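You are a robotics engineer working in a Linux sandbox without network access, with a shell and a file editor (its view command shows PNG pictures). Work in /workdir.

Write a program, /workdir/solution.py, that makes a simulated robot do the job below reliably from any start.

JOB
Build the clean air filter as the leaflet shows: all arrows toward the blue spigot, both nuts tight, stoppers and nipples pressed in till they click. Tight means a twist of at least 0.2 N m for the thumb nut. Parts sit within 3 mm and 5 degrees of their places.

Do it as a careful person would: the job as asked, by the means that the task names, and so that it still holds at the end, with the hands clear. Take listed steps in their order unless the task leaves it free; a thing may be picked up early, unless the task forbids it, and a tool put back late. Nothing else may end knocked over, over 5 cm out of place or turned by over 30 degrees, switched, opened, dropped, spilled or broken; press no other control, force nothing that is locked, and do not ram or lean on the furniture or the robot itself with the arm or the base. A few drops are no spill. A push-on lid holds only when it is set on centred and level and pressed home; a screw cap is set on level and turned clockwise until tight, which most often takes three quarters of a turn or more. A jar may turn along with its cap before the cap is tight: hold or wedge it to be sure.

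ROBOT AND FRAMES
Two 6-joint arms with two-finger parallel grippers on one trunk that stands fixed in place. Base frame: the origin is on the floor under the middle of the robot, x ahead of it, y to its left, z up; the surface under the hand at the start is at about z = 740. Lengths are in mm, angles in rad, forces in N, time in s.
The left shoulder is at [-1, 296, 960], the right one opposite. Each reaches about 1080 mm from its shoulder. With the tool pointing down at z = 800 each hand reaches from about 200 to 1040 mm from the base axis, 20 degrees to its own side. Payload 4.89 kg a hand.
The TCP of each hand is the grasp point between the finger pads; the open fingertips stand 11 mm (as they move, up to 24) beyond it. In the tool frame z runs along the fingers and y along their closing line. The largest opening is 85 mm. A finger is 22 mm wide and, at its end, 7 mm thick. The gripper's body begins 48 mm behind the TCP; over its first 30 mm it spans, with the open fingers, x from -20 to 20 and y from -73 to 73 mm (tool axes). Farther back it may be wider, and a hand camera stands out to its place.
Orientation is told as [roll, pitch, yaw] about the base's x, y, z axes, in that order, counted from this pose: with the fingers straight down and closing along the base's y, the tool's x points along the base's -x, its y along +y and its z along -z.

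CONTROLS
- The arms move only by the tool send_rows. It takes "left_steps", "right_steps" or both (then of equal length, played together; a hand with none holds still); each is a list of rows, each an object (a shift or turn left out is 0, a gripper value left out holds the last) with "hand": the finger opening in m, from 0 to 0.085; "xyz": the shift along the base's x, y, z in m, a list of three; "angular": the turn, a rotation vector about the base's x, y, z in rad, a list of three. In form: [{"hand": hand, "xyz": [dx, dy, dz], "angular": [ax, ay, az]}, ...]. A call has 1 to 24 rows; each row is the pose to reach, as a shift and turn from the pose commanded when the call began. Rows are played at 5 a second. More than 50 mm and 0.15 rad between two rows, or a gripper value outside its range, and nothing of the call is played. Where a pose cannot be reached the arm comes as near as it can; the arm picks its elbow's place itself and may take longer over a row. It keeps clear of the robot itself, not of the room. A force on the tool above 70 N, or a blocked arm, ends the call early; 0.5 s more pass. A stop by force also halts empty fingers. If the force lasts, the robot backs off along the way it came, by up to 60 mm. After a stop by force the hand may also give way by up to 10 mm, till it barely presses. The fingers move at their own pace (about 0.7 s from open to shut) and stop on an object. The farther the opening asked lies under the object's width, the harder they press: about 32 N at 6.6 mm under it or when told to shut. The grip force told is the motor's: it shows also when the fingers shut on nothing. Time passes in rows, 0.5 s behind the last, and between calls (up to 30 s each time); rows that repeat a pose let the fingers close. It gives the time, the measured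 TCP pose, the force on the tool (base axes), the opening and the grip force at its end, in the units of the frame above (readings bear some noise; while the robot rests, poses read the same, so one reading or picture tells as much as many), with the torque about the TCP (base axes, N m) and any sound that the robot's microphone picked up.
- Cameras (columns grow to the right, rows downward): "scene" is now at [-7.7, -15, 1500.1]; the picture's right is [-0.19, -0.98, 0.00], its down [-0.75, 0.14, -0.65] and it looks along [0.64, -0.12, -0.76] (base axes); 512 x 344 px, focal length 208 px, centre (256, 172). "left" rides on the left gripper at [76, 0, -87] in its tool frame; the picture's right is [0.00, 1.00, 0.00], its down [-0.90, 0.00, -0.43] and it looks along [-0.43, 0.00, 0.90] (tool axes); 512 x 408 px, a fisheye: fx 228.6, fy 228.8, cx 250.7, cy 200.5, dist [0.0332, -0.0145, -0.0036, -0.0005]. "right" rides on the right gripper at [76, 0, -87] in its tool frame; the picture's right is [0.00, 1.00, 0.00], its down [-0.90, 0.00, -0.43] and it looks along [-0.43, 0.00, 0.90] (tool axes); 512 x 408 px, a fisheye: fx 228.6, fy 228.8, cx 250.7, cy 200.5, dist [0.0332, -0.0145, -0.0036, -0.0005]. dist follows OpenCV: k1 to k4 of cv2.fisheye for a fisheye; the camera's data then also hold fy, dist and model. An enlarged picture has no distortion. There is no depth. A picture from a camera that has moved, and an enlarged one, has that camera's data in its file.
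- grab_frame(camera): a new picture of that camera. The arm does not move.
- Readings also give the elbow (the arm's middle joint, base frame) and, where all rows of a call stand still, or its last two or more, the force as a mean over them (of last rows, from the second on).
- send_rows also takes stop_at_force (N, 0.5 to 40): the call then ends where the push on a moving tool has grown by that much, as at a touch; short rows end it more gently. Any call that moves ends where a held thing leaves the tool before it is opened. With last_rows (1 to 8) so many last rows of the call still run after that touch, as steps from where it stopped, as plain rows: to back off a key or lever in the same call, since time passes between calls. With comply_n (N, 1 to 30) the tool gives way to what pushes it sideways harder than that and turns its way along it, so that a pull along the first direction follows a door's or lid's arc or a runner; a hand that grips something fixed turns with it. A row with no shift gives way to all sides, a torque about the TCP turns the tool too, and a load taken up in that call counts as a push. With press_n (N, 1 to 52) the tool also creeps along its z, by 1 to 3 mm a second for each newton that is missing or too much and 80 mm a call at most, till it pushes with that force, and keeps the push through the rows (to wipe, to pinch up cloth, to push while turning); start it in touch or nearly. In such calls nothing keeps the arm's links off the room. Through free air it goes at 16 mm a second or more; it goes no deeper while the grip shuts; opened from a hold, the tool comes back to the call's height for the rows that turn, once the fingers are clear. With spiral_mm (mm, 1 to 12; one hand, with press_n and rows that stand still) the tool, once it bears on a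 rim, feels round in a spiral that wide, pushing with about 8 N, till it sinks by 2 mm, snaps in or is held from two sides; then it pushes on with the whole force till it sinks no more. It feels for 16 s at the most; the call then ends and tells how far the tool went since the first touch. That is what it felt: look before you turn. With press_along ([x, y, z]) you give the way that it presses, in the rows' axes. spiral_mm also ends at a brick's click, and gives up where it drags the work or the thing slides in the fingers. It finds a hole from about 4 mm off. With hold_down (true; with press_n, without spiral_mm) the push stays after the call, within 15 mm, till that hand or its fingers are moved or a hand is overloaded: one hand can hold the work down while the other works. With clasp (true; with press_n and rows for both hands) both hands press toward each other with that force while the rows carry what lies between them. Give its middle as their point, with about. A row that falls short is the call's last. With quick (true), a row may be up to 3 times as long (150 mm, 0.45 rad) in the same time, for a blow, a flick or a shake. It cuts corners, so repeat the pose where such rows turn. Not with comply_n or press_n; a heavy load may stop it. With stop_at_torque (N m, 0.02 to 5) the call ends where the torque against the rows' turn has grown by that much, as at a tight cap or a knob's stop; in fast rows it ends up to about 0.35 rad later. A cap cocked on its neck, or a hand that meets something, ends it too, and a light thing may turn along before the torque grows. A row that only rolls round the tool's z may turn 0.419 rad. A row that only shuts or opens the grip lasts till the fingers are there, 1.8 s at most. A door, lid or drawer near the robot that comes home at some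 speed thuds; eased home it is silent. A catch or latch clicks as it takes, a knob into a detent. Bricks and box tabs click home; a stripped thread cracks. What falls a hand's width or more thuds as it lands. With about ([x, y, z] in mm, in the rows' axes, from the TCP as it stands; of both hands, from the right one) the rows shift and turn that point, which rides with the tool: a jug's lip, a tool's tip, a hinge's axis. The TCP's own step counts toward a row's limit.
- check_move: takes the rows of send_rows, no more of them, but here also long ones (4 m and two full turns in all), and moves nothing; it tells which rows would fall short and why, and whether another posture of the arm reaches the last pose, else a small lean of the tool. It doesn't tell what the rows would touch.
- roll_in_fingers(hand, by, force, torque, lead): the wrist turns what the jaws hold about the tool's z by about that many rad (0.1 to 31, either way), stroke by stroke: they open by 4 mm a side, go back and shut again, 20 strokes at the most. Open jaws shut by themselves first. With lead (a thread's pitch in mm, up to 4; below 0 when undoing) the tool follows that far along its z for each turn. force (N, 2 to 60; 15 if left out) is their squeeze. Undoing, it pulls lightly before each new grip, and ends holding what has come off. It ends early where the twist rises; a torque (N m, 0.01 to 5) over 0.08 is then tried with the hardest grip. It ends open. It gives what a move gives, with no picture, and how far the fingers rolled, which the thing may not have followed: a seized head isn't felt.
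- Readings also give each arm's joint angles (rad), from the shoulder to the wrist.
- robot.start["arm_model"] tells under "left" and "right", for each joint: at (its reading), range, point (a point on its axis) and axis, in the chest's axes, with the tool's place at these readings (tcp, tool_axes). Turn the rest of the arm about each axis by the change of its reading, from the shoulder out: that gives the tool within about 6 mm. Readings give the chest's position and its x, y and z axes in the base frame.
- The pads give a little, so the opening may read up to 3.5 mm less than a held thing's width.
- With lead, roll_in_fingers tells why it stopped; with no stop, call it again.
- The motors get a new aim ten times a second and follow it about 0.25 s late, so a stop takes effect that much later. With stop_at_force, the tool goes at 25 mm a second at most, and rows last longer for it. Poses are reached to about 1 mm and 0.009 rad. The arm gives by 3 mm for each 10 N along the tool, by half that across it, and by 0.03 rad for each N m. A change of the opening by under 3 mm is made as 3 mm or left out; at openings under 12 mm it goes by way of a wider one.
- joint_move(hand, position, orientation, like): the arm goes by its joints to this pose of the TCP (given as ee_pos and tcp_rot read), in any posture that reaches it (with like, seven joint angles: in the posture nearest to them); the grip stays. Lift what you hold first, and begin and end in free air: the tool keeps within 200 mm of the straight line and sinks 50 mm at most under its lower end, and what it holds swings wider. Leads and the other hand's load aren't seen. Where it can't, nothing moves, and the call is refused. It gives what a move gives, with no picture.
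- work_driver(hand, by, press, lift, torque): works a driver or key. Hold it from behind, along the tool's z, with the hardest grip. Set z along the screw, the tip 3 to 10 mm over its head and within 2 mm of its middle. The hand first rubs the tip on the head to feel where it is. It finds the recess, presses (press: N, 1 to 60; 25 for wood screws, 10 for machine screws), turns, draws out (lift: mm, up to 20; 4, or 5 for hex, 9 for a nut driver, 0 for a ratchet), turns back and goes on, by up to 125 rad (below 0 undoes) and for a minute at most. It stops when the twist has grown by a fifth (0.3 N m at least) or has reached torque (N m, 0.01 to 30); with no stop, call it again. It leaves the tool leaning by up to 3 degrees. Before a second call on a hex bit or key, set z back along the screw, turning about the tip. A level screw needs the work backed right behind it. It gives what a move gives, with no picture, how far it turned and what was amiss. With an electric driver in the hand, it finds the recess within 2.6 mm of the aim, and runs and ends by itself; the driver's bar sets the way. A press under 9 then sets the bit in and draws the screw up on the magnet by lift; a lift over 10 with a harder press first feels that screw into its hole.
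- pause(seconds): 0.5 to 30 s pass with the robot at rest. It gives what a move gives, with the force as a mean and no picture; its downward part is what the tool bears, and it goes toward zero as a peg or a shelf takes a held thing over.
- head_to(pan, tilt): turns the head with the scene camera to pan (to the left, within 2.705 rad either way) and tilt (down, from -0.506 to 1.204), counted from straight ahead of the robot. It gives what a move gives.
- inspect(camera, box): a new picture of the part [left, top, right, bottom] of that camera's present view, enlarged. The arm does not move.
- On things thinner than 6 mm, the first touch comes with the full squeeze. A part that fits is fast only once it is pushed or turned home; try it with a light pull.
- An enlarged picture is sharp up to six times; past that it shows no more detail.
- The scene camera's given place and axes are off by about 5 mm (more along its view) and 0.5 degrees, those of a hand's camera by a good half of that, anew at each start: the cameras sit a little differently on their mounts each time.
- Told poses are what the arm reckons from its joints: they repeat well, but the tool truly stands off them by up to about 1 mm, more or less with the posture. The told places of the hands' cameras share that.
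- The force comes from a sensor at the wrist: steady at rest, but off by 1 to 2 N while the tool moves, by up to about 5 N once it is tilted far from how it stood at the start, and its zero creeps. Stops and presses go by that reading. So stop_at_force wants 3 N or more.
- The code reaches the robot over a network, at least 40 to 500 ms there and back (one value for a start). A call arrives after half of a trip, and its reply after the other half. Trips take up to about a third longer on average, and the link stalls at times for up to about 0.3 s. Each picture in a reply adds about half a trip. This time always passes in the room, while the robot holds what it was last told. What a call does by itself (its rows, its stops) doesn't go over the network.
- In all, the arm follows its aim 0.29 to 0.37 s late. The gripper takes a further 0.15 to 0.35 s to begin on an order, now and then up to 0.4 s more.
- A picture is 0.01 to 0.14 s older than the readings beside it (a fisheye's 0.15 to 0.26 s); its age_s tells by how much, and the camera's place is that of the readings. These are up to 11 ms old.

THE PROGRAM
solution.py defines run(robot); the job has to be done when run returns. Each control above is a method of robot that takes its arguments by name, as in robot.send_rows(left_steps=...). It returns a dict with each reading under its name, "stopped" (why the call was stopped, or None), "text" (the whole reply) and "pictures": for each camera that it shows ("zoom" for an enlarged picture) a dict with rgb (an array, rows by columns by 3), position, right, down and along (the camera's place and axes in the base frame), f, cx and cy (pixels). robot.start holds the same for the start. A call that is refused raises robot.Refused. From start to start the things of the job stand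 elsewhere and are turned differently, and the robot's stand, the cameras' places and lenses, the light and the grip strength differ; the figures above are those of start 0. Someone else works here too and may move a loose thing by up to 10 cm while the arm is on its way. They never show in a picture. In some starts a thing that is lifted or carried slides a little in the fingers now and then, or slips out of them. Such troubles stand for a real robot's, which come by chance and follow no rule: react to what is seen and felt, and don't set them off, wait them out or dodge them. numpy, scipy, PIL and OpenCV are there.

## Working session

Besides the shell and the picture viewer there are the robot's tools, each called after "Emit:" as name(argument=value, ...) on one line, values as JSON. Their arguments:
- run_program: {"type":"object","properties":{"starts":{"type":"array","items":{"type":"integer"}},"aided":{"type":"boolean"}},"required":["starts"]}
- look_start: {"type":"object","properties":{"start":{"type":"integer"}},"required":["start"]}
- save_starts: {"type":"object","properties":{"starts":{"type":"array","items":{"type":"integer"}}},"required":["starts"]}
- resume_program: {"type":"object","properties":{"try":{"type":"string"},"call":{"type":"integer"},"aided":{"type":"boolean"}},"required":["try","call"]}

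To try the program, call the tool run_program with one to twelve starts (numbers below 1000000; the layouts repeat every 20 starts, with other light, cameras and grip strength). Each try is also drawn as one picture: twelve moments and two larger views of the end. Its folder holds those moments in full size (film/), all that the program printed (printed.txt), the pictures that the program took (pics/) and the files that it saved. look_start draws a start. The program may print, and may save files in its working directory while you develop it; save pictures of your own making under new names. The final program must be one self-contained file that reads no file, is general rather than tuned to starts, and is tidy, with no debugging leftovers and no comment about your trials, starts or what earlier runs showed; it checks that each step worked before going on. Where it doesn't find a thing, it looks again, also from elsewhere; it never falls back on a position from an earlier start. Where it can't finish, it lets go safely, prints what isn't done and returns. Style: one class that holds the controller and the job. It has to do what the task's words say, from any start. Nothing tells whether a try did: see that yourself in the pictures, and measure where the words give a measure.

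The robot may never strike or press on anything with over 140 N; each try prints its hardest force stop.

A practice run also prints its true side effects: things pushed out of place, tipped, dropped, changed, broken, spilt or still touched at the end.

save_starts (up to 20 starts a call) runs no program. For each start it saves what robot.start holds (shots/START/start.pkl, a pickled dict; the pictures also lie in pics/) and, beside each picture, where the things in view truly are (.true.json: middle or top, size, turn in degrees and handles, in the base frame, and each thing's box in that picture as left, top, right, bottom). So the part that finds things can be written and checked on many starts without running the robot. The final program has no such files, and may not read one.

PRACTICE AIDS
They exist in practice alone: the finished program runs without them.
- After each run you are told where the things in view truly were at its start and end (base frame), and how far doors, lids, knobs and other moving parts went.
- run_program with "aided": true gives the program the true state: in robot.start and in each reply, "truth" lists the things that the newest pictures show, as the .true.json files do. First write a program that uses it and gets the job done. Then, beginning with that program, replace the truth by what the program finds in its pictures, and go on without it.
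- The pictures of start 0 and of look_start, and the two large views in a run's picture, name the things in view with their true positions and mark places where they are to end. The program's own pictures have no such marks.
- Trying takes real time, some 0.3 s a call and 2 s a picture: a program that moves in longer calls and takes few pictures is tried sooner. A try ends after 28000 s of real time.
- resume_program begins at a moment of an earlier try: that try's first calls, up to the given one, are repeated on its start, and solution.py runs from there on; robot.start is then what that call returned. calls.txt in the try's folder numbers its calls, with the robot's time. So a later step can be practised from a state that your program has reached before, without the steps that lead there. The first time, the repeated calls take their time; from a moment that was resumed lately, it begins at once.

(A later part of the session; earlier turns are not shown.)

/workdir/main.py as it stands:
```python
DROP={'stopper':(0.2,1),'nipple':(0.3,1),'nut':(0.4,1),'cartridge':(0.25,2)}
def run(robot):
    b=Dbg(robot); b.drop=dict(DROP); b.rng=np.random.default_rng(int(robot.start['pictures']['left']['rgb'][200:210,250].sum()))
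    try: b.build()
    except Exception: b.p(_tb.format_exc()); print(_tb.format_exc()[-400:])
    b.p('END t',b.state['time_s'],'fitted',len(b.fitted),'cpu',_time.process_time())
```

```bash
cd /workdir && grep -n '' runs/024_start2011/log.txt | sed -n '/INJECT stopper/,$p' | cut -c1-330 | sed -n '1,30p'
```

```text
195:INJECT stopper row 11/24 tool (508.1,-116.8,856.9) yaw 136.8 up [ 0.18  0.67 -0.72]
196:TROUBLE [186] #610 t1774.8 stopper: the held thing left the tool (injected); tool (508.1,-116.8,856.9) yaw 136.8 up [ 0.18  0.67 -0.72] w 0.0
197:  [187] #613 t1779 seat cover 0.86 d [-0.39 -0.25  0.  ] r [ 0.    0.   -0.15] 
198:  [188] #614 t1779 seated stopper fill 0.68 unl 0.30 0.49 d [-0.8   0.78 -0.02] r [0. 0. 0.] 
199:SURVEY BEGIN [188] lost_at [ 507.8 -116.9  886.1] ['stopper']
200:LOOKFALLEN [190] [ 507.8 -116.9  740. ] ['stopper']
201:SURVEY t 1850.4 [198] red nip 684,-130 0.85; stopper 613,-505 0.84; blue ni 592,161 0.80; stopper 367,-449 0.78 MISSING []
202:  [202] #644 t1874 examine stopper 0.76 d [0.77 0.74 0.12] r [-0.    0.    0.69] (613.6,-504.4,748.1) yaw -155.9 up [ 0.91  0.41 -0.  ]
203:PLAN stopper at [ 613.55 -504.45  748.12] up [ 0.91  0.41 -0.  ] right w16 o30 tilt 40>50 cam high cost 10.7 direct 0.5s #644
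204:  [203] #647 t1890 confirm stopper fill 0.89 [ 0.07 -0.09 -0.29   nan] 0.77 d [-0.45  0.01  0.  ] r [ 0.   -0.   -0.15] 
205:  [203] #652 t1900 grasp stopper 15.90 d [-0.19  0.34 -0.18] r [-0.44  0.23  0.38] 
206:  [204] #656 t1909 seat cover 0.88 d [0.12 0.49 0.  ] r [0.   0.   0.11] 
207:  [205] #657 t1909 grip stopper 0.91 d [0.63 0.31 0.39] r [-0.41  1.03 -0.47] 
208:  [205] #662 t1916 insert stopper -0.70 d [ 0.44 -0.05 -0.7 ] r [0.13 0.37 0.1 ] F [0.4, 0.4, -0.8] z 841.4
209:  [206] #666 t1924 seated stopper fill 1.00 unl 0.07 0.73 d [ 0.28 -0.58  0.12] r [ 0.    0.   -0.01] 
210:   #669 t1929.9 send_rows ['heard: snap']
211:  [206] #669 t1930 press stopper 1.00 d [ 0.6  -0.24  0.06] r [ 0.45  0.26 -0.06] F [-1.6, -0.1, 1.7] z 855.0
212:PLAN stopper at [ 367.12 -449.2   748.  ] up [-0.99  0.1   0.  ] left w16 o30 tilt 40>50 cam high cost 11.8 direct 0.5s #670
213:   #673 t1943.3 send_rows ['left hand out of reach, approached as far as the arm can: row 1 (row 1: the arm would meet the other arm; short by 8.0 mm and 0.0 rad)']
214:   #674 t1945.5 send_rows ['left hand out of reach, approached as far as the arm can: row 3 (row 3: the arm would meet the other arm; short by 9.0 mm and 0.017 rad)']
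215:   #675 t1947.2 send_rows ['left hand out of reach, approached as far as the arm can: row 5 (row 5: the arm would meet the other arm; short by 42.0 mm and 0.0 rad)']
216:   #676 t1948.8 send_rows ['left hand out of reach, approached as far as the arm can: row 5 (row 5: the arm would meet the other arm; short by 39.0 mm and 0.0 rad)']
217:   #677 t1950.5 send_rows ['left hand out of reach, approached as far as the arm can: row 5 (row 5: the arm would meet the other arm; short by 42.0 mm and 0.0 rad)']
218:   #678 t1952.2 send_rows ['left hand out of reach, approached as far as the arm can: row 5 (row 5: the arm would meet the other arm; short by 42.0 mm and 0.0 rad)']
219:TROUBLE [207] #679 t1952.2 stopper: the left arm does not get there; tool (345.3,-447.1,885.5) yaw 173.9 up [ 0.64 -0.06 -0.77] w 49.6
220:  [208] #682 t1958 seat cover 0.90 d [ 0.9  -0.93  0.  ] r [ 0.    0.   -0.03] 
221:  [212] #693 t1987 examine stopper 0.75 d [0.46 0.25 0.45] r [-0.   -0.    0.06] (367.6,-449.0,748.4) yaw -2.5 up [-0.99  0.1   0.  ]
222:PLAN stopper at [ 367.57 -448.95  748.45] up [-0.99  0.1   0.  ] left w16 o30 tilt 40>50 cam high cost 11.8 direct 0.4s #693
223:   #696 t2004.3 send_rows ['left hand out of reach, approached as far as the arm can: row 2 (row 2: the arm would meet the other arm; short by 30.0 mm and 0.017 rad)']
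224:   #697 t2005.6 send_rows ['left hand out of reach, approached as far as the arm can: row 3 (row 3: the arm would meet the other arm; short by 29.0 mm and 0.017 rad)']
```

```bash
cd /workdir; cmp solution.py final_021.py; ls src; wc -l src/* solution.py; cat build.sh; diff -r src src_021 && echo same
```

```text
10_geom.py
20_models.py
25_arm.py
30_vision.py
40_find.py
45_grasps.py
50_control.py
60_job.py
90_run.py
   124 src/10_geom.py
   192 src/20_models.py
   148 src/25_arm.py
   204 src/30_vision.py
   371 src/40_find.py
   198 src/45_grasps.py
   254 src/50_control.py
   415 src/60_job.py
     2 src/90_run.py
  1893 solution.py
  3801 total
#!/bin/sh
# no argument: development build with logging; "final": the plain program
cd /workdir
if [ "$1" = final ]; then cat src/*.py | grep -v 'self\.note' > solution.py; else cat src/[1-8]*.py dbg.py main.py > solution.py; fi
python -c "import ast;ast.parse(open('solution.py').read())"; wc -l solution.py
same
```

```bash
cd /workdir; cat src/60_job.py
```

```text
    def relocate(self, kind, point, z):
        """Looks around a point for the housing or the cover, lying level at z. Returns its pose, or None."""
        hand = self.go_view(np.array([*point[:2], TABLE_Z]), 330)
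        if hand is None:
            return None
        pics = [self.snap(hand)]
        pose, score = locate(pics, EDGES[kind], point, 330, z, 1.5, np.arange(0, 360, 1.5))
        self.note("relocate", kind, score, pose, pose)
        return red_to_blue(pics, kind, pose) if score > 0.5 else None

    def search_points(self, near):
        """Places on the table to look at, the nearest first, and then again from between them."""
        table = self.fixtures["table"].pose
        grids = ((-230, 0), (-360, -120, 120, 360)), ((200,), (-360, 360)), ((-280, -115, 90), range(-420, 421, 210))
        for xs, ys in grids:
            points = list(apply(table, [(x, y, 0) for x, y in product(xs, ys)]))
            while points:
                near = points.pop(np.argmin([np.linalg.norm(point - near) for point in points]))
                yield near

    def on_table(self, part):
        margin = 12 if part.kind == "cartridge" else -2
        return (np.abs(apply(inv(self.fixtures["table"].pose), middle_of(part))[:2]) + margin < (350, 500)).all()

    def observe(self, point):
        """Looks down on the table at a point: notes the small parts that rest there, and those that have gone."""
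        if hand := self.go_view(point, 380):
            pic = self.snap(hand, point, 180)
            for part in self.loose:
                if part.kind != "cover" and has_gone(pic, part, self.obstacles(part)):
                    self.forget(part)
            large = [thing for thing in self.things() if thing.kind in LARGE]
            seen = [part for part in find_parts(pic, point, 220, boxes_of(large)) if self.on_table(part)]
            self.loose = distinct(self.loose + [part for part in seen if not overlaps(part, self.refuted)])

    def examine(self, part):
        """The part as close views from all sides show it, or None if they do not bear it out."""
        pics = self.views_around(middle_of(part), 190, 58)
        found = identify(pics, part, self.things(part)) if pics else None
        self.note("examine", part.kind, found.score if found else 0, found.pose if found else part.pose, part.pose)
        return found if found and (found.score > 0.67 or part.kind == "cartridge") else None

    def look_for_fallen(self, point):
        """Looks around a point from several sides for the missing parts, in any attitude."""
        pics = self.views_around(point + 30 * Z, 300, 130)
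        for step in self.missing() if len(pics) > 1 else ():
            if step.kind == "cover":
                self.loose += filter(None, [find_leaning_cover(pics, point)])
                continue
            for guess in find_fallen(pics, step, point, self.things()):
                self.note("fallen", guess.kind, guess.score, guess.pose, np.eye(4))
                if self.missing() and self.on_table(guess) and not overlaps(guess, self.loose):
                    self.loose += filter(None, [self.examine(guess)])

    def look_for_cover(self, near):
        """Looks all over the table for the cover, if it is missing."""
        front = apply(self.fixtures["table"].pose, [(-240, y, 0) for y in (0, -200, 200)])
        for point in (*front, *self.search_points(near)):
            if any(step.kind == "cover" for step in self.missing()):
                pose = self.relocate("cover", point, TABLE_Z + 8)
                self.loose += [] if pose is None else [cover_at(pose)]

    def survey(self, step):
        """Looks for the parts that are not accounted for: first where one was lost, and then all over the table."""
        lost_at, self.lost_at = self.lost_at, None
        front = apply(self.fixtures["table"].pose, (-240, 0, 0))
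        near = np.array([*(front if lost_at is None else lost_at)[:2], TABLE_Z])
        nearby = [] if lost_at is None else [self.observe, self.look_for_fallen][step.kind == "cover":]
        searches = [(search, near) for search in (*nearby, self.look_for_cover)]
        for search, point in searches + [(self.observe, point) for point in self.search_points(near)]:
            if self.missing():
                search(point)
        for part in self.unnamed_parts() if not self.parts_for(step) else ():
            self.forget(part)
            self.loose += filter(None, [self.examine(part)])
        for point in sorted(self.search_points(near), key=lambda point: np.linalg.norm(point - near)):
            if not self.parts_for(step):
                self.look_for_fallen(point)

    def confirm(self, hand, part):
        """Takes a close look at a loose part, and corrects its pose and its look."""
        kind, boxes = part.kind, self.obstacles(part)
        pic = self.snap_part(hand, kind, part.pose)
        edges = EDGES[kind] if part.pose[2, 2] > 0.9 else OUTLINES[kind]
        guesses = [part.pose, part.pose @ OVERTURNED[kind]] if kind in PROFILES else [part.pose]
        fits = [track([pic], edges, guess, (9, 9, 0, 0, 0, 12), boxes=boxes) for guess in guesses]
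        pose, score = fits[-1] if fits[-1][1] > fits[0][1] + 0.09 else fits[0]
        pose = right_way_round([pic], pose, boxes) if kind == "cartridge" else pose
        look, fill = (part.look, 1.0) if kind == "cover" else look_of(pic, kind, pose)
        self.note("confirm", f"{kind} fill {fill:.2f} {look}", score, pose, part.pose)
        if score < 0.45 or (fill < 0.35 and score < 0.7):
            self.refuted.append(part)
            self.lose(part, "it is no longer where it was")
        part.pose, part.score = pose, max(part.score, score)
        screened = pose[2, 2] < 0.9 and hidden(apply(pose, surface(kind)), pic.pose[:3, 3], swollen(boxes, -3)).any()
        part.look = part.look if screened or fill < 0.35 or kind == "nut" else look  # brass may glare white

    def measure_seat(self, hand, step):
        """Corrects the filter's pose from a picture of the housing or of its cover. Tells whether it is there."""
        mark = self.filter_top()
        pic = self.snap(hand, self.seat_of(step)[:3, 3], 90) if mark.kind == "cover" else self.snap(hand)
        opaque = [part for part in self.fitted if part.kind in PROFILES]
        if self.held and step.kind != "cover":
            opaque.append(Thing(kind=step.kind, pose=self.tool(hand) @ self.held.grip))
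        pose, score = track([pic], EDGES[mark.kind], mark.pose, (6, 6, 0, 0, 0, 1), boxes=boxes_of(opaque))
        self.note("seat", mark.kind, score, pose, mark.pose)
        if score > 0.45:
            self.move_filter(pose)
        return score > 0.45

    def measure_grip(self):
        """Corrects the pose of the held part in the hand. Tells whether it is seen there."""
        hand, kind = self.held.hand, self.held.part.kind
        tool = self.tool(hand)
        pose, sight = tool @ self.held.grip, (tool @ turn(Y, -35))[:3, :3]
        pic = self.snap_part(hand, kind, pose, 45 if kind == "cartridge" else 40)
        limits = (6, 4.5, 1.5, 4, 12, 4) if kind in PLUGS else (10, 1.5, 12, 2, 16, 2)
        found, score = track([pic], EDGES[kind], pose, limits, sight)
        if kind == "cartridge":  # it slides more readily than it turns
            slid = track([pic], EDGES[kind], pose, (10, 1.5, 12, 2, 4, 2), sight)
            found, score = slid if slid[1] > score - 0.12 else (found, score)
        self.note("grip", kind, score, inv(tool) @ found, self.held.grip)
        if score > 0.5:
            self.held.grip = inv(tool) @ found
        return score > 0.5

    def seen_on_seat(self, hand, step, heights=(0,)):
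        """The pose of the step's part if the hand's camera shows it at one of these heights over its seat, or None."""
        kind, seat = step.kind, self.seat_of(step) @ shift(z=0.7 * (step.kind in PLUGS))
        pic = self.snap_part(hand, kind, seat)
        boxes = boxes_of([self.fixtures["housing"]]) if kind == "cartridge" else ()
        spread = (1.5, 1.5, 0.3, 0, 0, 0.5)
        pose, score = best_fit(fit([pic], EDGES[kind], shift(z=z) @ seat, spread, boxes=boxes) for z in heights)
        look, fill = (step.look, 1.0) if kind == "cover" else look_of(pic, kind, pose)
        self.note("seated", f"{kind} fill {fill:.2f} unl {unlikeness(look, step):.2f}", score, pose, seat)
        centred, alike = np.linalg.norm((pose - seat)[:2, 3]) < 3.5, unlikeness(look, step) < 0.5
        return pose if score > 0.54 and centred and alike and (fill > 0.2 or kind == "nipple") else None

    def check_seated(self, hand, step):
        if self.seen_on_seat(hand, step) is None:
            self.lost_at = self.seat_of(step)[:3, 3]
            raise RuntimeError("it is not seen in its place")

    # ------------------------------------------------------------ handling

    def plan(self, part, step):
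        plan = plan_for(part.kind, part.pose, self.seat_of(step), self.scene_for(part))
        if plan is None:
            self.lose(part, "no way to take it was found")
        return plan

    def approach(self, part, step):
        """Brings a hand over a loose part, as it really lies. Returns the plan for taking it."""
        for _ in range(4):
            plan, planned = self.plan(part, step), part.pose
            hover = hover_over(part.pose @ plan.grasp.pose, plan.grasp.opening)
            self.travel(plan.hand, hover, max(plan.grasp.opening, 50))
            self.confirm(plan.hand, part)
            if all(part is not other for other in self.parts_for(step)):
                raise RuntimeError("another part was taken for it")
            if distance(planned, part.pose) < 4 and degrees_between(planned, part.pose) < 12:
                return plan
        return self.lose(part, "it does not lie still")

    def take(self, part, hand, grasp):
        """Closes the hand that hovers over a part on it."""
        goal = part.pose @ grasp.pose
        self.align_over(hand, goal, grasp.opening)
        if self.lower(hand, goal, 6, beyond=0) > 2.5:
            self.lose(part, "the fingers met something on their way down")
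        width = self.grip(hand, 0)
        self.note("grasp", part.kind, width, self.tool(hand), goal)
        if abs(width - grasp.width) > 5:
            self.grip(hand, grasp.opening)
            self.lose(part, "the fingers did not close on it")
        self.forget(part)
        self.held = Thing(hand=hand, part=part, grip=inv(self.tool(hand)) @ part.pose, width=width)

    def lift(self):
        """Lifts the part just grasped, unless something holds it back."""
        hand, part = self.held.hand, self.held.part
        top = shift(z=30) @ self.tool(hand)
        if all(self.glide(hand, top, 10, stop_at_force=12 if part.kind == "cover" else 6) for _ in range(3)):
            self.let_go(14)
            self.lose(part, "it is stuck")
        self.check_hold()

    def still_holds(self):
        """Whether the fingers still have their part; if not, notes where it was lost."""
        if self.held and self.opening(self.held.hand) < self.held.width - 6:
            self.held, self.lost_at = None, self.tool(self.held.hand)[:3, 3]
        return self.held is not None

    def check_hold(self):
        if not self.still_holds():
            raise RuntimeError("it slipped out of the fingers")

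    def let_go(self, gap):
        hand, self.held = self.held.hand, None
        self.grip(hand, self.opening(hand) + gap)

    def set_down(self, target):
        """Puts the held part on the table."""
        held, hand = self.held, self.held.hand
        self.travel(hand, shift(z=35) @ target @ inv(held.grip))
        self.check_hold()
        self.measure_grip()
        goal = target @ inv(held.grip)
        self.align_over(hand, goal)
        self.lower(hand, goal, 4, beyond=4)
        self.let_go(14)
        self.rise(hand, 60)
        held.part.pose = target
        self.loose.append(held.part)

    def put_aside(self):
        """Puts the held part on a free place, so that it can be taken anew."""
        held, kind, tool = self.held, self.held.part.kind, self.tool(self.held.hand)
        pick = Thing(hand=held.hand, grasp=Thing(pose=inv(held.grip), width=held.width), tool=tool, cost=0, tightness=0)
        rests = [RESTS[kind], *HALFWAY_RESTS[kind], *HEADSTANDS[kind]] if kind in RESTS else []
        plan = best_relay(kind, [pick], rests, self.scene_for(held.part), lambda laid: True)
        self.set_down(plan.target if plan else held.part.pose)

    def free_hand(self):
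        """Gets rid of what the hand holds: on a free place if there is a way to one, and else on what lies below."""
        hand = self.active
        for _ in range(3):
            self.rise(hand, 30)
            if not self.still_holds():
                return
            with suppress(RuntimeError, self.robot.Refused):
                self.put_aside()
        if self.still_holds():
            self.lower(hand, moved_to(self.tool(hand), [*self.tool(hand)[:2, 3], TABLE_Z]), 4, beyond=0)
            self.let_go(14)
            self.lost_at = self.tool(hand)[:3, 3]
            self.rise(hand, 60)

    def insert(self, step, target):
        """Lowers the held part onto its seat; if it does not go in, it is measured anew and tried a little aside."""
        held, hand, housing = self.held, self.held.hand, self.fixtures["housing"]
        seat = inv(housing.pose) @ target
        for attempt, (x, y) in enumerate([(0, 0), (0, 0), (1, 0), (-1, 0), (0, 1), (0, -1)]):
            self.travel(hand, lookout(step.kind, housing.pose @ seat, held.grip, held.width))
            self.check_hold()
            if not self.measure_seat(hand, step):
                raise RuntimeError("the housing is not where it was")
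            if not self.measure_grip():
                raise RuntimeError("it is not seen between the fingers")
            goal = housing.pose @ shift(x, y, STANDOFF[step.kind]) @ seat @ inv(held.grip)
            if step.kind == "nut" and degrees_between(goal, upright(goal)) < 4:
                goal = upright(goal)
            if release_cost(hand, step.kind, shift(z=3.5) @ goal, held.width - 2, self.obstacles(), True) == np.inf:
                raise RuntimeError("it has slid too far in the fingers")
            self.glide(hand, shift(z=self.tool(hand)[2, 3] - goal[2, 3]) @ goal)
            self.settle(hand, shift(z=ENTRY[step.kind] + 7) @ goal)
            left = self.lower(hand, goal, 7, beyond=4)
            self.note("insert", step.kind, left, self.tool(hand), goal)
            if step.kind in PLUGS and 2 < left < 4.5:
                left = self.lower(hand, goal, 12, beyond=3)
                self.note("insert", "again", left, self.tool(hand), goal)
            if step.kind in PLUGS and left > 2 and attempt:
                self.play(hand, [self.tool(hand)] * 3, press_n=9, spiral_mm=3, press_along=[0, 0, -1])
                left = self.tool(hand)[2, 3] - goal[2, 3]
                self.note("insert", "spiral", left, self.tool(hand), goal)
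            self.check_hold()
            if left < (2 if step.kind in PLUGS else 2.5):
                return
        raise RuntimeError("it would not go in")

    def tighten(self, step):
        """Screws down the nut that the hand holds on its stud; one that binds at once is taken off again."""
        held, hand = self.held, self.held.hand
        home = (self.seat_of(step) @ inv(held.grip))[2, 3]
        self.play(hand, [self.tool(hand)] * 3, press_n=8)
        self.held, self.lost_at = None, self.seat_of(step)[:3, 3]
        for _ in range(6):
            self.call("roll_in_fingers", hand=hand, by=31, lead=1.25, torque=0.33)
            height, tight = self.tool(hand)[2, 3] - home, "rose to the torque" in self.state["text"]
            self.note("roll", "nut", height, self.tool(hand), self.tool(hand))
            if tight and height < 5:
                return
            if tight:
                self.call("roll_in_fingers", hand=hand, by=-31, lead=-1.25)
                self.held = held if abs(self.opening(hand) - held.width) < 3 else None
                break
            if height < -1:
                self.rise(hand, -height)
        raise RuntimeError("it did not get tight")

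    def best_visit(self, pose, opening):
        """The hand and the turn about the upright with which it is best to come down to a tool pose."""
        boxes = self.obstacles()
        return min(product(SIDE, (pose @ turn(Z, a) for a in range(0, 360, 30))),
                   key=lambda visit: visit_cost(*visit, opening, boxes) + 3 * (visit[0] != self.active))

    def regain(self, step, pose):
        """Takes hold of a nut that is on its stud already."""
        hand, goal = self.best_visit(pose @ NUT_GRASP.pose, NUT_GRASP.opening)
        self.travel(hand, shift(z=40) @ goal, NUT_GRASP.opening)
        self.take(Thing(kind="nut", pose=goal @ inv(NUT_GRASP.pose), look=step.look, score=1.0), hand, NUT_GRASP)

    def press_home(self, step):
        """Presses a plug that stands in its hole with the closed fingertips, till it clicks."""
        top = PROFILES[step.kind][-1][0]
        hand, goal = self.best_visit(self.seat_of(step) @ shift(z=top + fingertip(0)) @ TOOL_DOWN, 0)
        self.travel(hand, shift(z=40) @ goal, 0)
        self.check_seated(hand, step)
        for force in (28, 38):
            self.settle(hand, shift(z=8) @ goal)
            stopped = self.play(hand, [shift(z=z) @ goal for z in np.arange(6, -16, -1.5)], stop_at_force=force)
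            clicked, height = "snap" in self.state["text"], self.tool(hand)[2, 3] - goal[2, 3]
            self.note("press", step.kind, clicked, self.tool(hand), goal)
            self.rise(hand, 20)
            if clicked:
                return
        if not stopped or abs(height) > 1:
            raise RuntimeError("it did not click")

    def place(self, step, failures):
        """Fetches the step's part. Tells whether it is on its seat now, or has only been moved to a better place."""
        if self.lost_at is not None or not self.parts_for(step):
            self.survey(step)
        parts = sorted(self.parts_for(step), key=lambda part: distance(part.pose, self.seat_of(step)))
        if not parts:
            trouble, self.refuted = RuntimeError if self.refuted else LookupError, []
            raise trouble(f"the {step.name} was not found")
        part = parts[failures // 2 % len(parts)]
        if (failures or part.score < 0.6) and part.kind != "cover" and (found := self.examine(part)):
            vars(part).update(vars(found))
        plan = self.approach(part, step)
        self.failed_grasps.append(part.pose @ plan.grasp.pose)
        self.take(part, plan.hand, plan.grasp)
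        self.lift()
        self.failed_grasps.pop()
        if plan.seated:
            self.insert(step, plan.target)
        else:
            self.set_down(plan.target)
        return plan.seated

    def fasten(self, step):
        """Tightens, presses or just lets go of the part on its seat, and checks the result."""
        hand = self.active
        if self.held:
            if step.kind == "nut":
                self.tighten(step)
            else:
                self.let_go(7)
            self.rise(hand, 45)
        if step.kind in PLUGS:
            self.press_home(step)
        else:
            self.check_seated(hand, step)

    def recover(self, step, hopeful):
        """After a failed attempt, frees the hand and looks at the filter. Tells whether the part can be fastened."""
        self.free_hand()
        hand = self.go_view(self.seat_of(step)[:3, 3], 200)
        if not (hand and self.measure_seat(hand, step)):
            top = self.filter_top()
            if (pose := self.relocate(top.kind, top.pose[:3, 3], top.pose[2, 3])) is not None:
                self.move_filter(pose)
        elif hopeful and any(missed.name == step.name for missed in self.missing()):
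            pose = self.seen_on_seat(hand, step, (0, 3, 6, 9) if step.kind == "nut" else (0,))
            if pose is not None and step.kind == "nut":
                self.regain(step, pose)
            return pose is not None
        return False

    def do_step(self, step):
        """Works on a step till it is done, looking anew after each attempt that went wrong."""
        failures, troubled, deadline = 0, False, self.state["time_s"] + PATIENCE_S
        for _ in range(14):
            if self.state["time_s"] > deadline:
                break
            try:
                if (troubled and self.recover(step, failures % 5 > 0)) or self.place(step, failures):
                    self.fasten(step)
                    self.fitted.append(Thing(kind=step.kind, pose=self.seat_of(step)))
                    self.lost_at, self.refuted = None, []
                    return
                troubled = False
            except (RuntimeError, ValueError, self.robot.Refused) as trouble:
                print(f"{step.name}: {trouble}")
                self.note_trouble(step, trouble)
                failures, troubled = failures + 1, True
        raise RuntimeError(f"gave up on the {step.name}")

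    def withdraw(self):
        """Puts down what is still held and takes both hands away."""
        for hand in (self.active, OTHER[self.active]):
            try:
                if self.held:
                    self.free_hand()
                self.move(hand, PARK[hand], 85)
            except (RuntimeError, self.robot.Refused) as trouble:
                print(trouble)
                with suppress(self.robot.Refused):
                    self.rise(hand, 60)

    def build(self):
        """Does the leaflet's steps in their order, and tells what is left undone."""
        try:
            self.get_bearings()
            for step in STEPS:
                self.do_step(step)
        except (RuntimeError, LookupError, ValueError, self.robot.Refused) as trouble:
            print(trouble)
        if self.fixtures:
            self.withdraw()
        undone = ", ".join(step.name for step in self.wanted())
        print(f"Not done: {undone}." if undone else "The filter is built.")
```

```bash
cd /workdir; cat src/45_grasps.py; cat src/50_control.py
```

```text
# ---------------------------------------------------------------- grasps

TILTS = (0, 15, -15, 30, -30, 40, -40, 50, -50)
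NUT_GRASP = Thing(pose=shift(z=28.5) @ TOOL_DOWN, width=26, opening=40)


def holds_of(kind, pose, cramped):
    """Lines to close the jaws along, each with the width, a cost, a point to aim at and how far to go beyond it.

    In cramped places a part is also taken askew or off centre, which is good only for moving it out.
    """
    axes, middle = pose[:3, :3].T, apply(pose, MIDDLES[kind])
    holds = []
    if kind == "cover":
        holds.append((axes[0], 36, 0, apply(pose, 22 * Z), 18))
    elif kind == "cartridge":
        for across, half, cost in zip(axes, CARTRIDGE_HALF, (0, 3, 3)):
            up = unit(Z - across[2] * across)
            rise = (CARTRIDGE_HALF / np.abs(axes @ up + 1e-9)).min()
            holds.append((across, 2 * half, cost, middle + up * max(rise - 10, 0), 9))
    else:
        (bottom, _), *_, (top, _) = PROFILES[kind]
        width, depth = (26, 5.5) if kind == "nut" else (16, 7)
        rims = [(pose @ turn(Z, a))[:3, 1] for a in range(0, 180, 20)]
        holds += [(across, width, 0, middle, depth) for across in rims]
        holds.append((axes[2], top - bottom, 5, apply(pose, (top + bottom) / 2 * Z), depth))
    holds = [hold for hold in holds if abs(hold[0][2]) < 0.6]
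    if not cramped or (kind in PROFILES and abs(axes[2, 2]) > 0.8):
        return holds
    offsets, skews = ((-16, 0, 16), (0,)) if kind == "cartridge" else ((-5, 0, 5), range(-39, 40, 13))
    return [(turn(Z, skew)[:3, :3] @ across, width + abs(skew) / 8, cost + abs(skew) / 8 + bool(offset),
             aim + offset * unit(np.cross(Z, across)), depth)
            for (across, width, cost, aim, depth), offset, skew in product(holds, offsets, skews)
            if width == 16 or abs(skew) < 15]


def grasps_of(kind, pose, cramped=False):
    """Ways to grasp a part that rests at the pose: the tool's pose in the part's frame, and what each costs."""
    if kind == "cover":
        pose = np.eye(4)
    floor = apply(pose, part_points(kind))[:, 2].min() + (10 if kind == "cover" else 1)
    grasps = []
    for (across, width, cost, aim, depth), tilt in product(holds_of(kind, pose, cramped), TILTS + (22, -22) * cramped):
        up = unit(Z - across[2] * across)
        ahead, aside = turn(across, tilt)[:3, :3] @ -up, turn(across, tilt - np.sign(tilt) * 90)[:3, :3] @ up
        sin, cos = abs(np.sin(np.radians(tilt))), np.cos(np.radians(tilt))
        height = (aim[2] - floor - abs(across[2]) * (width / 2 + 12)) / up[2]
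        deepest = min(depth, (height - 2 * sin) / cos)
        for deep in [deepest] + [deep for deep in (0.3, -2.2) if abs(tilt) >= 30 and deep < deepest]:
            tip = aim + deep * ahead + aside * max(0.0, 11 - (height - deep * cos) / max(sin, 1e-3)) * bool(tilt)
            shallow = np.interp(deep, [-2.2, 0.3, 5], [3, 1, 0])
            for flip, (gap, tight) in product((1, -1), ((14, 0), (7, 2))) if deep > -2.5 else ():
                tool = shift(*(tip - fingertip(width) * ahead))
                tool[:3, :3] = np.stack([np.cross(flip * across, ahead), flip * across, ahead], 1)
                grasps.append(Thing(pose=inv(pose) @ tool, width=width, opening=width + gap,
                                    cost=cost + abs(tilt) / 15 + shallow + tight))
    return grasps


def spins(kind, pose):
    """The poses that are as good as this one for an upright part."""
    return [pose @ turn(Z, a) for a in range(0, 360, 20)] if kind in PROFILES else [pose]


def hover_over(pose, opening):
    """The tool pose above a grasp from which the camera checks it."""
    return raised(shift(z=30) @ pose, TABLE_Z + 78, opening)


def lookout(kind, seat, grip, opening):
    """The tool pose above a seat from which the camera sees it past the held part, and not too flatly."""
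    tool, level = seat @ inv(grip), CRUISE_Z - 20 * (kind == "cartridge")
    tool = raised(shift(*-25 * tool[:2, 2]) @ tool, level, opening, apply(grip, part_points(kind)))
    return shift(z=max(0.0, seat[2, 3] + 100 - (tool @ CAMERA)[2, 3])) @ tool


def lean_cost(tool):
    lean = np.degrees(np.arccos(np.clip(-tool[2, 2], -1, 1)))
    return lean / 30 + (lean / 42) ** 4 if lean < 65 else np.inf


def visit_cost(hand, pose, opening, boxes, spare=0.035):
    """How tight it is for the hand to come straight down to the pose; infinite if the arm's leeway is under spare."""
    if clearances(hand, pose[None], opening, boxes)[0] < 0.5:
        return np.inf
    top = raised(shift(z=70) @ pose, CRUISE_Z, opening)
    column = np.array([*(shift(z=z) @ pose for z in (6, 18, 35, 60)), top])
    gap = clearances(hand, column, opening, boxes).min()
    leeway, rolls, _ = posture(hand, column)
    return np.inf if gap < 1.5 or leeway.min() < spare else max(0.0, 7 - gap) + 0.3 * abs(rolls[0])


def release_cost(hand, kind, tool, width, boxes, seated):
    """Like visit_cost, for letting go of a part; a nut on its stud also needs the upright hand to turn."""
    if not seated:
        return visit_cost(hand, shift(z=0.7) @ tool, min(width + 14, 85), boxes, spare=0.15)
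    if kind == "nut":
        if tool[2, 2] > -0.9997:
            return np.inf
        gaps = clearances(hand, np.array([tool @ turn(Z, a) for a in range(0, 360, 40)]), width + 12, boxes)
        if gaps[gaps > -99].min(initial=99) < 0.5:
            return np.inf
    poor_view = kind in PLUGS and tool[2, 0] < -0.3
    return visit_cost(hand, tool, width + 7, boxes) + 2 * poor_view


def possible_picks(kind, pose, scene, cramped=False):
    """The hands and grasps that might take a part from the pose; how tight they are is worked out when needed."""
    return [Thing(hand=hand, grasp=grasp, tool=pose @ grasp.pose, tightness=None,
                  cost=grasp.cost + lean_cost(pose @ grasp.pose) + 1.5 * (hand != scene.active))
            for grasp, hand in product(grasps_of(kind, pose, cramped), SIDE)]


def pick_cost(pick, scene):
    """Like visit_cost, for a grasp: the fingers also need room as they close, and one that has failed is shunned."""
    if clearances(pick.hand, pick.tool[None], pick.grasp.width, scene.boxes)[0] < -1:
        return np.inf
    repeats = sum(distance(pick.tool, tool) < 8 and abs(pick.tool[:3, 1] @ tool[:3, 1]) > 0.97 for tool in scene.failed)
    return visit_cost(pick.hand, pick.tool, pick.grasp.opening, scene.boxes) + 5 * repeats


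def best_transfer(kind, picks, targets, scene, seated):
    """The best of the picks for bringing a part to one of the target poses, or None."""
    best = Thing(cost=np.inf)
    bounds = [pick.cost + lean_cost(targets[0] @ pick.grasp.pose) for pick in picks]
    for i, target in product(np.argsort(bounds), targets):
        pick, hand, grasp = picks[i], picks[i].hand, picks[i].grasp
        if bounds[i] >= best.cost - 0.5:
            break
        if pick.tightness is None:
            pick.tightness = pick_cost(pick, scene)
        if bounds[i] + pick.tightness < best.cost - 0.5:
            tool, grip = shift(z=4 * (seated and kind in PLUGS)) @ target @ grasp.pose, inv(grasp.pose)
            cost = bounds[i] + pick.tightness + release_cost(hand, kind, tool, grasp.width, scene.boxes, seated)
            if cost < best.cost:
                end = lookout(kind, target, grip, grasp.width) if seated else tool
                if crossing(hand, pick.tool, end, grasp.width, scene.room, apply(grip, part_points(kind))) is not None:
                    best = Thing(hand=hand, grasp=grasp, target=target, seated=seated, cost=cost)
    return best if best.cost < np.inf else None


def free_spots(table, boxes, near):
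    """Places on the table with much room around them and up to its edge, the best first."""
    grid = np.array([(x, y, 0) for x, y in product(range(-290, 60, 20), range(-360, 380, 20))])
    spots, standing = apply(table, grid), [box for box in boxes if inv(box[0])[2, 3] > TABLE_Z]
    gap = np.minimum(box_distances(spots + 10 * Z, standing).min(0), grid[:, 0] + 335)
    merit = np.minimum(gap, 110) - 0.03 * np.linalg.norm(spots - near, axis=1)
    merit -= 0.05 * np.linalg.norm(spots[:, :2] - (540, -50), axis=1)
    chosen = []
    for i in np.argsort(-merit):
        if gap[i] > 42 and all(np.linalg.norm(spots[i] - spot) > 70 for spot in chosen):
            chosen.append(spots[i])
    return chosen[:6]


def best_relay(kind, picks, rests, scene, suits):
    """A transfer to a free place on the table, into one of the rests and a pose that suits; None if there is none."""
    for spot, rest in product(scene.spots, rests):
        targets = [shift(*spot) @ turn(Z, yaw) @ rest for yaw in range(0, 360, 45)]
        while targets and (plan := best_transfer(kind, picks, targets, scene, False)):
            if suits(plan.target):
                return plan
            targets = [target for target in targets if target is not plan.target]
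    return None


def plan_for(kind, pose, seat, scene):
    """The next transfer that takes a part toward its seat: straight there, or first to a rest on the table."""
    def to_seat(start):
        return best_transfer(kind, possible_picks(kind, start, scene), spins(kind, seat), scene, True)

    def easy_to_seat(start):
        onward = to_seat(start)
        return onward and onward.cost < 12

    def relay(start, rests, suits, cramped=False):
        return best_relay(kind, possible_picks(kind, start, scene, cramped), rests, scene, suits)

    def to_rest(start):
        return relay(start, [RESTS[kind]], lambda laid: True)

    def to_halfway(start):
        return to_rest(start) or relay(start, HALFWAY_RESTS[kind], to_rest)

    direct = to_seat(pose) if kind != "cartridge" or pose[2, 2] > 0.9 else None
    if kind == "cover" or (direct and direct.cost < 14):
        return direct
    for cramped in (False, True):
        plan = (relay(pose, [RESTS[kind]], easy_to_seat, cramped)
                or direct
                or relay(pose, [RESTS[kind]], to_seat, cramped)
                or relay(pose, HALFWAY_RESTS[kind], to_rest, cramped)
                or relay(pose, HEADSTANDS[kind], to_halfway, cramped))
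        if plan:
            return plan
    return None


class FilterBuilder:
    """Drives the robot and builds the filter. A step that goes wrong raises RuntimeError."""

    def __init__(self, robot):
        self.robot = robot
        self.state = robot.start
        self.mount = {hand: np.eye(4) for hand in SIDE}
        self.ground = {hand: np.zeros(3) for hand in SIDE}
        self.active = "left"
        self.fixtures = {}
        self.loose = []
        self.fitted = []
        self.held = None
        self.lost_at = None
        self.refuted = []
        self.failed_grasps = []

    # ------------------------------------------------------------ what is where

    def things(self, without=None):
        return [thing for thing in (*self.fixtures.values(), *self.loose, *self.fitted) if thing is not without]

    def obstacles(self, without=None):
        return boxes_of(self.things(without))

    def room(self):
        """What a travelling arm keeps clear of: the walls, the leaflet and a layer over everything on the table."""
        table, leaflet = self.fixtures["table"], self.fixtures["leaflet"]
        layer = placed_boxes(table.pose, [(-350, 350, -500, 500, 0, CRUISE_Z - TABLE_Z - 14)])
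        return boxes_of([table, leaflet]) + layer

    def scene_for(self, part):
        """What the planning of a transfer needs to know."""
        boxes = self.obstacles(part)
        spots = free_spots(self.fixtures["table"].pose, boxes, part.pose[:3, 3])
        return Thing(boxes=boxes, room=self.room(), spots=spots, active=self.active, failed=self.failed_grasps)

    def seat_of(self, step):
        return self.fixtures["housing"].pose @ step.seat

    def filter_top(self):
        """The cover once it is on, and else the housing."""
        return next((part for part in self.fitted if part.kind == "cover"), self.fixtures["housing"])

    def move_filter(self, pose_of_top):
        change = pose_of_top @ inv(self.filter_top().pose)
        for thing in (self.fixtures["housing"], *self.fitted):
            thing.pose = change @ thing.pose

    def wanted(self):
        return STEPS[len(self.fitted):]

    def named_parts(self):
        """Pairs the steps still to do with the parts that look most like theirs, or with None."""
        steps, parts = self.wanted(), self.loose + [self.held.part] if self.held else self.loose
        costs = np.array([[unlikeness(part.look, step) - 0.2 * part.score if part.kind == step.kind else 9.0
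                           for part in parts] + [0.35] * len(steps) for step in steps])
        return [(steps[i], parts[j] if j < len(parts) else None) for i, j in zip(*linear_sum_assignment(costs))]

    def parts_for(self, step):
        return [part for named, part in self.named_parts() if named.name == step.name and part]

    def unnamed_parts(self):
        named = [part for _, part in self.named_parts()]
        return [part for part in self.loose if all(part is not other for other in named)]

    def missing(self):
        return list({step.name: step for step, part in self.named_parts() if part is None}.values())

    def forget(self, part):
        self.loose = [other for other in self.loose if other is not part]

    def lose(self, part, why):
        """Notes that a part is not where it was thought to be, and ends the attempt."""
        self.forget(part)
        self.lost_at = middle_of(part)
        raise RuntimeError(why)

    # ------------------------------------------------------------ moving

    def call(self, control, **arguments):
        """Uses one of the robot's controls and keeps its readings. Returns why it stopped, or None."""
        self.state = getattr(self.robot, control)(**arguments)
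        return self.state["stopped"]

    def tool(self, hand):
        pose = shift(*self.state[f"{hand}_ee_pos"])
        pose[:3, :3] = Rotation.from_euler("xyz", self.state[f"{hand}_tcp_rot"]).as_matrix()
        return pose @ TOOL_DOWN

    def opening(self, hand):
        return self.state[f"{hand}_width"]

    def load(self, hand):
        """Points on the part that the hand holds, in the tool's frame."""
        return apply(self.held.grip, part_points(self.held.part.kind)) if self.held and self.held.hand == hand else None

    def play(self, hand, poses, opening=None, **options):
        """Sends the poses as rows. Returns why the robot stopped, or None."""
        grip = {} if opening is None else {"hand": opening / 1000}
        base = self.tool(hand)
        for first in range(0, len(poses), 24):
            batch = poses[first:first + 24]
            rows = [dict(grip, xyz=((pose - base)[:3, 3] / 1000).tolist(), angular=rotvec_between(base, pose).tolist())
                    for pose in batch]
            if self.call("send_rows", **{f"{hand}_steps": rows}, **options):
                break
            base = batch[-1]
        return self.state["stopped"]

    def glide(self, hand, goal, step=45.0, **options):
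        return self.play(hand, [*sweep(hand, self.tool(hand), goal, step), goal], **options)

    def settle(self, hand, goal, opening=None):
        """Goes straight to a pose nearby and corrects what the arm leaves over."""
        for _ in range(3):
            if stopped := self.glide(hand, goal, opening=opening):
                raise RuntimeError(stopped)
            if distance(self.tool(hand), goal) < 0.6:
                return

    def align_over(self, hand, goal, opening=None):
        self.settle(hand, shift(z=self.tool(hand)[2, 3] - goal[2, 3]) @ goal, opening)

    def lower(self, hand, goal, force, beyond):
        """Goes straight down to a little beyond the goal, or until a touch. Returns the height left."""
        height = distance(self.tool(hand), goal)
        brisk, gentle = np.linspace(height, 4, int(height / 20) + 2)[1:-1], np.arange(min(height, 4), -beyond, -2)
        stopped = self.play(hand, [shift(z=z) @ goal for z in (*brisk, *gentle, -beyond)], stop_at_force=force)
        if stopped and "as was asked" not in stopped:
            raise RuntimeError(stopped)
        return self.tool(hand)[2, 3] - goal[2, 3]

    def rise(self, hand, height):
        self.glide(hand, shift(z=height) @ self.tool(hand), 25)

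    def grip(self, hand, opening):
        self.call("send_rows", **{f"{hand}_steps": [{"hand": min(opening, 85) / 1000}]})
        return self.opening(hand)

    def draw_in(self, hand):
        """Lifts the hand above everything and takes it a stretch toward the middle of its reach."""
        top = raised(self.tool(hand), CRUISE_Z, self.opening(hand), self.load(hand))
        self.glide(hand, top)
        self.glide(hand, shift(*90 * unit(HUB[hand] - top[:3, 3])) @ top)

    def move(self, hand, goal, opening=None):
        """Goes straight up, across the table and straight down to the goal."""
        for _ in range(6):
            start, load, widest = self.tool(hand), self.load(hand), max(opening or 0, self.opening(hand))
            across = crossing(hand, start, goal, widest, self.room(), load)
            if across is None:
                self.draw_in(hand)
                continue
            if load is not None and not self.missing():
                across = lowered(hand, across, widest, self.obstacles(), load, (start, goal))
            stops = [start, across[0], *across, across[-1], goal, goal]
            rows = [row for a, b in zip(stops, stops[1:]) for row in sweep(hand, a, b)]
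            if stopped := self.play(hand, rows, opening):
                raise RuntimeError(stopped)
            if distance(self.tool(hand), goal) < 3 and degrees_between(self.tool(hand), goal) < 2:
                return
        raise RuntimeError(f"the {hand} arm does not get there")

    def travel(self, hand, goal, opening=None):
        """Moves one hand to the goal, with the other one out of its way."""
        if distance(self.tool(OTHER[hand]), PARK[OTHER[hand]]) > 20:
            self.move(OTHER[hand], PARK[OTHER[hand]])
        self.active = hand
        self.move(hand, goal, opening)

    # ------------------------------------------------------------ looking

    def snap(self, hand, point=None, radius=None):
        """A picture from the hand's camera: all that it sees, or enlarged around a point."""
        tool = self.tool(hand)
        if point is None:
            shot = self.robot.grab_frame(camera=hand)["pictures"][hand]
        else:
            lens = picture_of(self.robot.start["pictures"][hand])
            lens.pose = tool @ CAMERA @ self.mount[hand]
            half = np.clip(lens.focal[0] * np.arctan(radius / np.linalg.norm(lens.pose[:3, 3] - point)), 30, 200)
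            middle = np.clip(project(lens, point), half, np.array(lens.rgb.shape[1::-1]) - half)
            box = [round(value) for value in (*(middle - half), *(middle + half))]
            shot = self.robot.inspect(camera=hand, box=box)["pictures"]["zoom"]
        pic = picture_of(shot, self.mount[hand], tool, self.opening(hand))
        pic.ground = self.ground[hand]
        return pic

    def snap_part(self, hand, kind, pose, radius=45):
        return self.snap(hand) if kind == "cover" else self.snap(hand, apply(pose, MIDDLES[kind]), radius)

    def go_view(self, point, range_, hands=tuple(SIDE), yaws=range(-135, 181, 45), leans=(0, 15, 30)):
        """Brings a camera to where it looks at the point from that far. Returns its hand, or None."""
        boxes, options = self.obstacles() + self.room(), []
        leaflet = boxes_of([self.fixtures["leaflet"]])
        views, above = list(product(yaws, leans)), shift(76 - 0.09 * range_, 0, range_ - 87) @ TOOL_DOWN
        poses = np.array([raised(shift(*point) @ turn(Z, yaw) @ turn(Y, -lean) @ above, CRUISE_Z + 5, 85)
                          for yaw, lean in views])
        for hand in hands:
            rolls = posture(hand, np.array([self.tool(hand), *poses]))[1]
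            for pose, (_, lean), roll, gap in zip(poses, views, rolls[1:], clearances(hand, poses, 85, boxes)):
                if gap > 15 and not hidden(np.asarray(point, float), (pose @ CAMERA)[:3, 3], leaflet):
                    cost = abs(lean - leans[0]) + 4 * abs(roll - rolls[0]) + 10 * (hand != self.active)
                    options.append((cost, hand, pose))
        for _, hand, pose in sorted(options, key=lambda option: option[0]):
            if crossing(hand, self.tool(hand), pose, 85, self.room()) is not None:
                self.travel(hand, pose, 85)
                return hand
        return None

    def views_around(self, point, range_, radius):
        """Enlarged pictures of a point: one from above, and then slanting ones from three sides."""
        sides = [(range(-135, 181, 45), (0, 15, 30))]
        sides += [((yaw, yaw - 30, yaw + 30), (30, 15)) for yaw in (-120, 0, 120)]
        return [self.snap(hand, point, radius) for yaws, leans in sides
                if (hand := self.go_view(point, range_, yaws=yaws, leans=leans))]

    def find_room(self):
        """Finds the table, the leaflet, the housing and the block from high above. Tells whether it did."""
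        pics = [self.snap(hand) for hand in SIDE]
        for ahead, pitch in ((440, 15), (540, 10), (400, 25)):
            for hand, y in (("left", 200), ("right", -290)):
                self.glide(hand, shift(ahead, y, 1200) @ turn(Y, -pitch) @ TOOL_DOWN, opening=85)
            pics += [self.snap(hand) for hand in SIDE]
            if found := find_fixtures(pics):
                self.fixtures = {kind: Thing(kind=kind, pose=pose) for kind, pose in found.items()}
                return True
        return False

    def calibrate(self, hand):
        """Measures on the housing and the block how the hand's camera sits and sees. Tells whether it could."""
        marks = [self.fixtures["housing"], self.fixtures["block"]]
        point = (marks[0].pose[:3, 3] + marks[1].pose[:3, 3]) / 2 + 50 * SIDE[hand] * Y
        views = [((-135, -90), 15, 250), ((0,), 30, 270), ((0,), 0, 190), ((90,), 15, 230), ((135, 160), 0, 270)]
        pics = [self.snap(hand) for yaws, lean, range_ in views
                if self.go_view(point, range_, [hand], np.multiply(yaws, SIDE[hand]), [lean])]
        error, poses, score = fit_mount(pics, [EDGES[mark.kind] for mark in marks], [mark.pose for mark in marks])
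        self.note("calibrate", hand, score, error, np.eye(4))
        if score > 0.55:
            self.mount[hand] = self.mount[hand] @ error
            marks[0].pose, marks[1].pose = poses
            table, standing = self.fixtures["table"].pose, boxes_of([*marks, self.fixtures["leaflet"]])
            self.ground[hand] = np.nanmedian([table_colour(pic, table, standing) for pic in pics], 0)
        return score > 0.55

    def get_bearings(self):
        for _ in range(3):
            if self.find_room() and all(self.calibrate(hand) for hand in SIDE):
                return
            if self.fixtures:
                self.travel("left", PARK["left"])
        raise RuntimeError("the table, the leaflet or the housing was not found")
```

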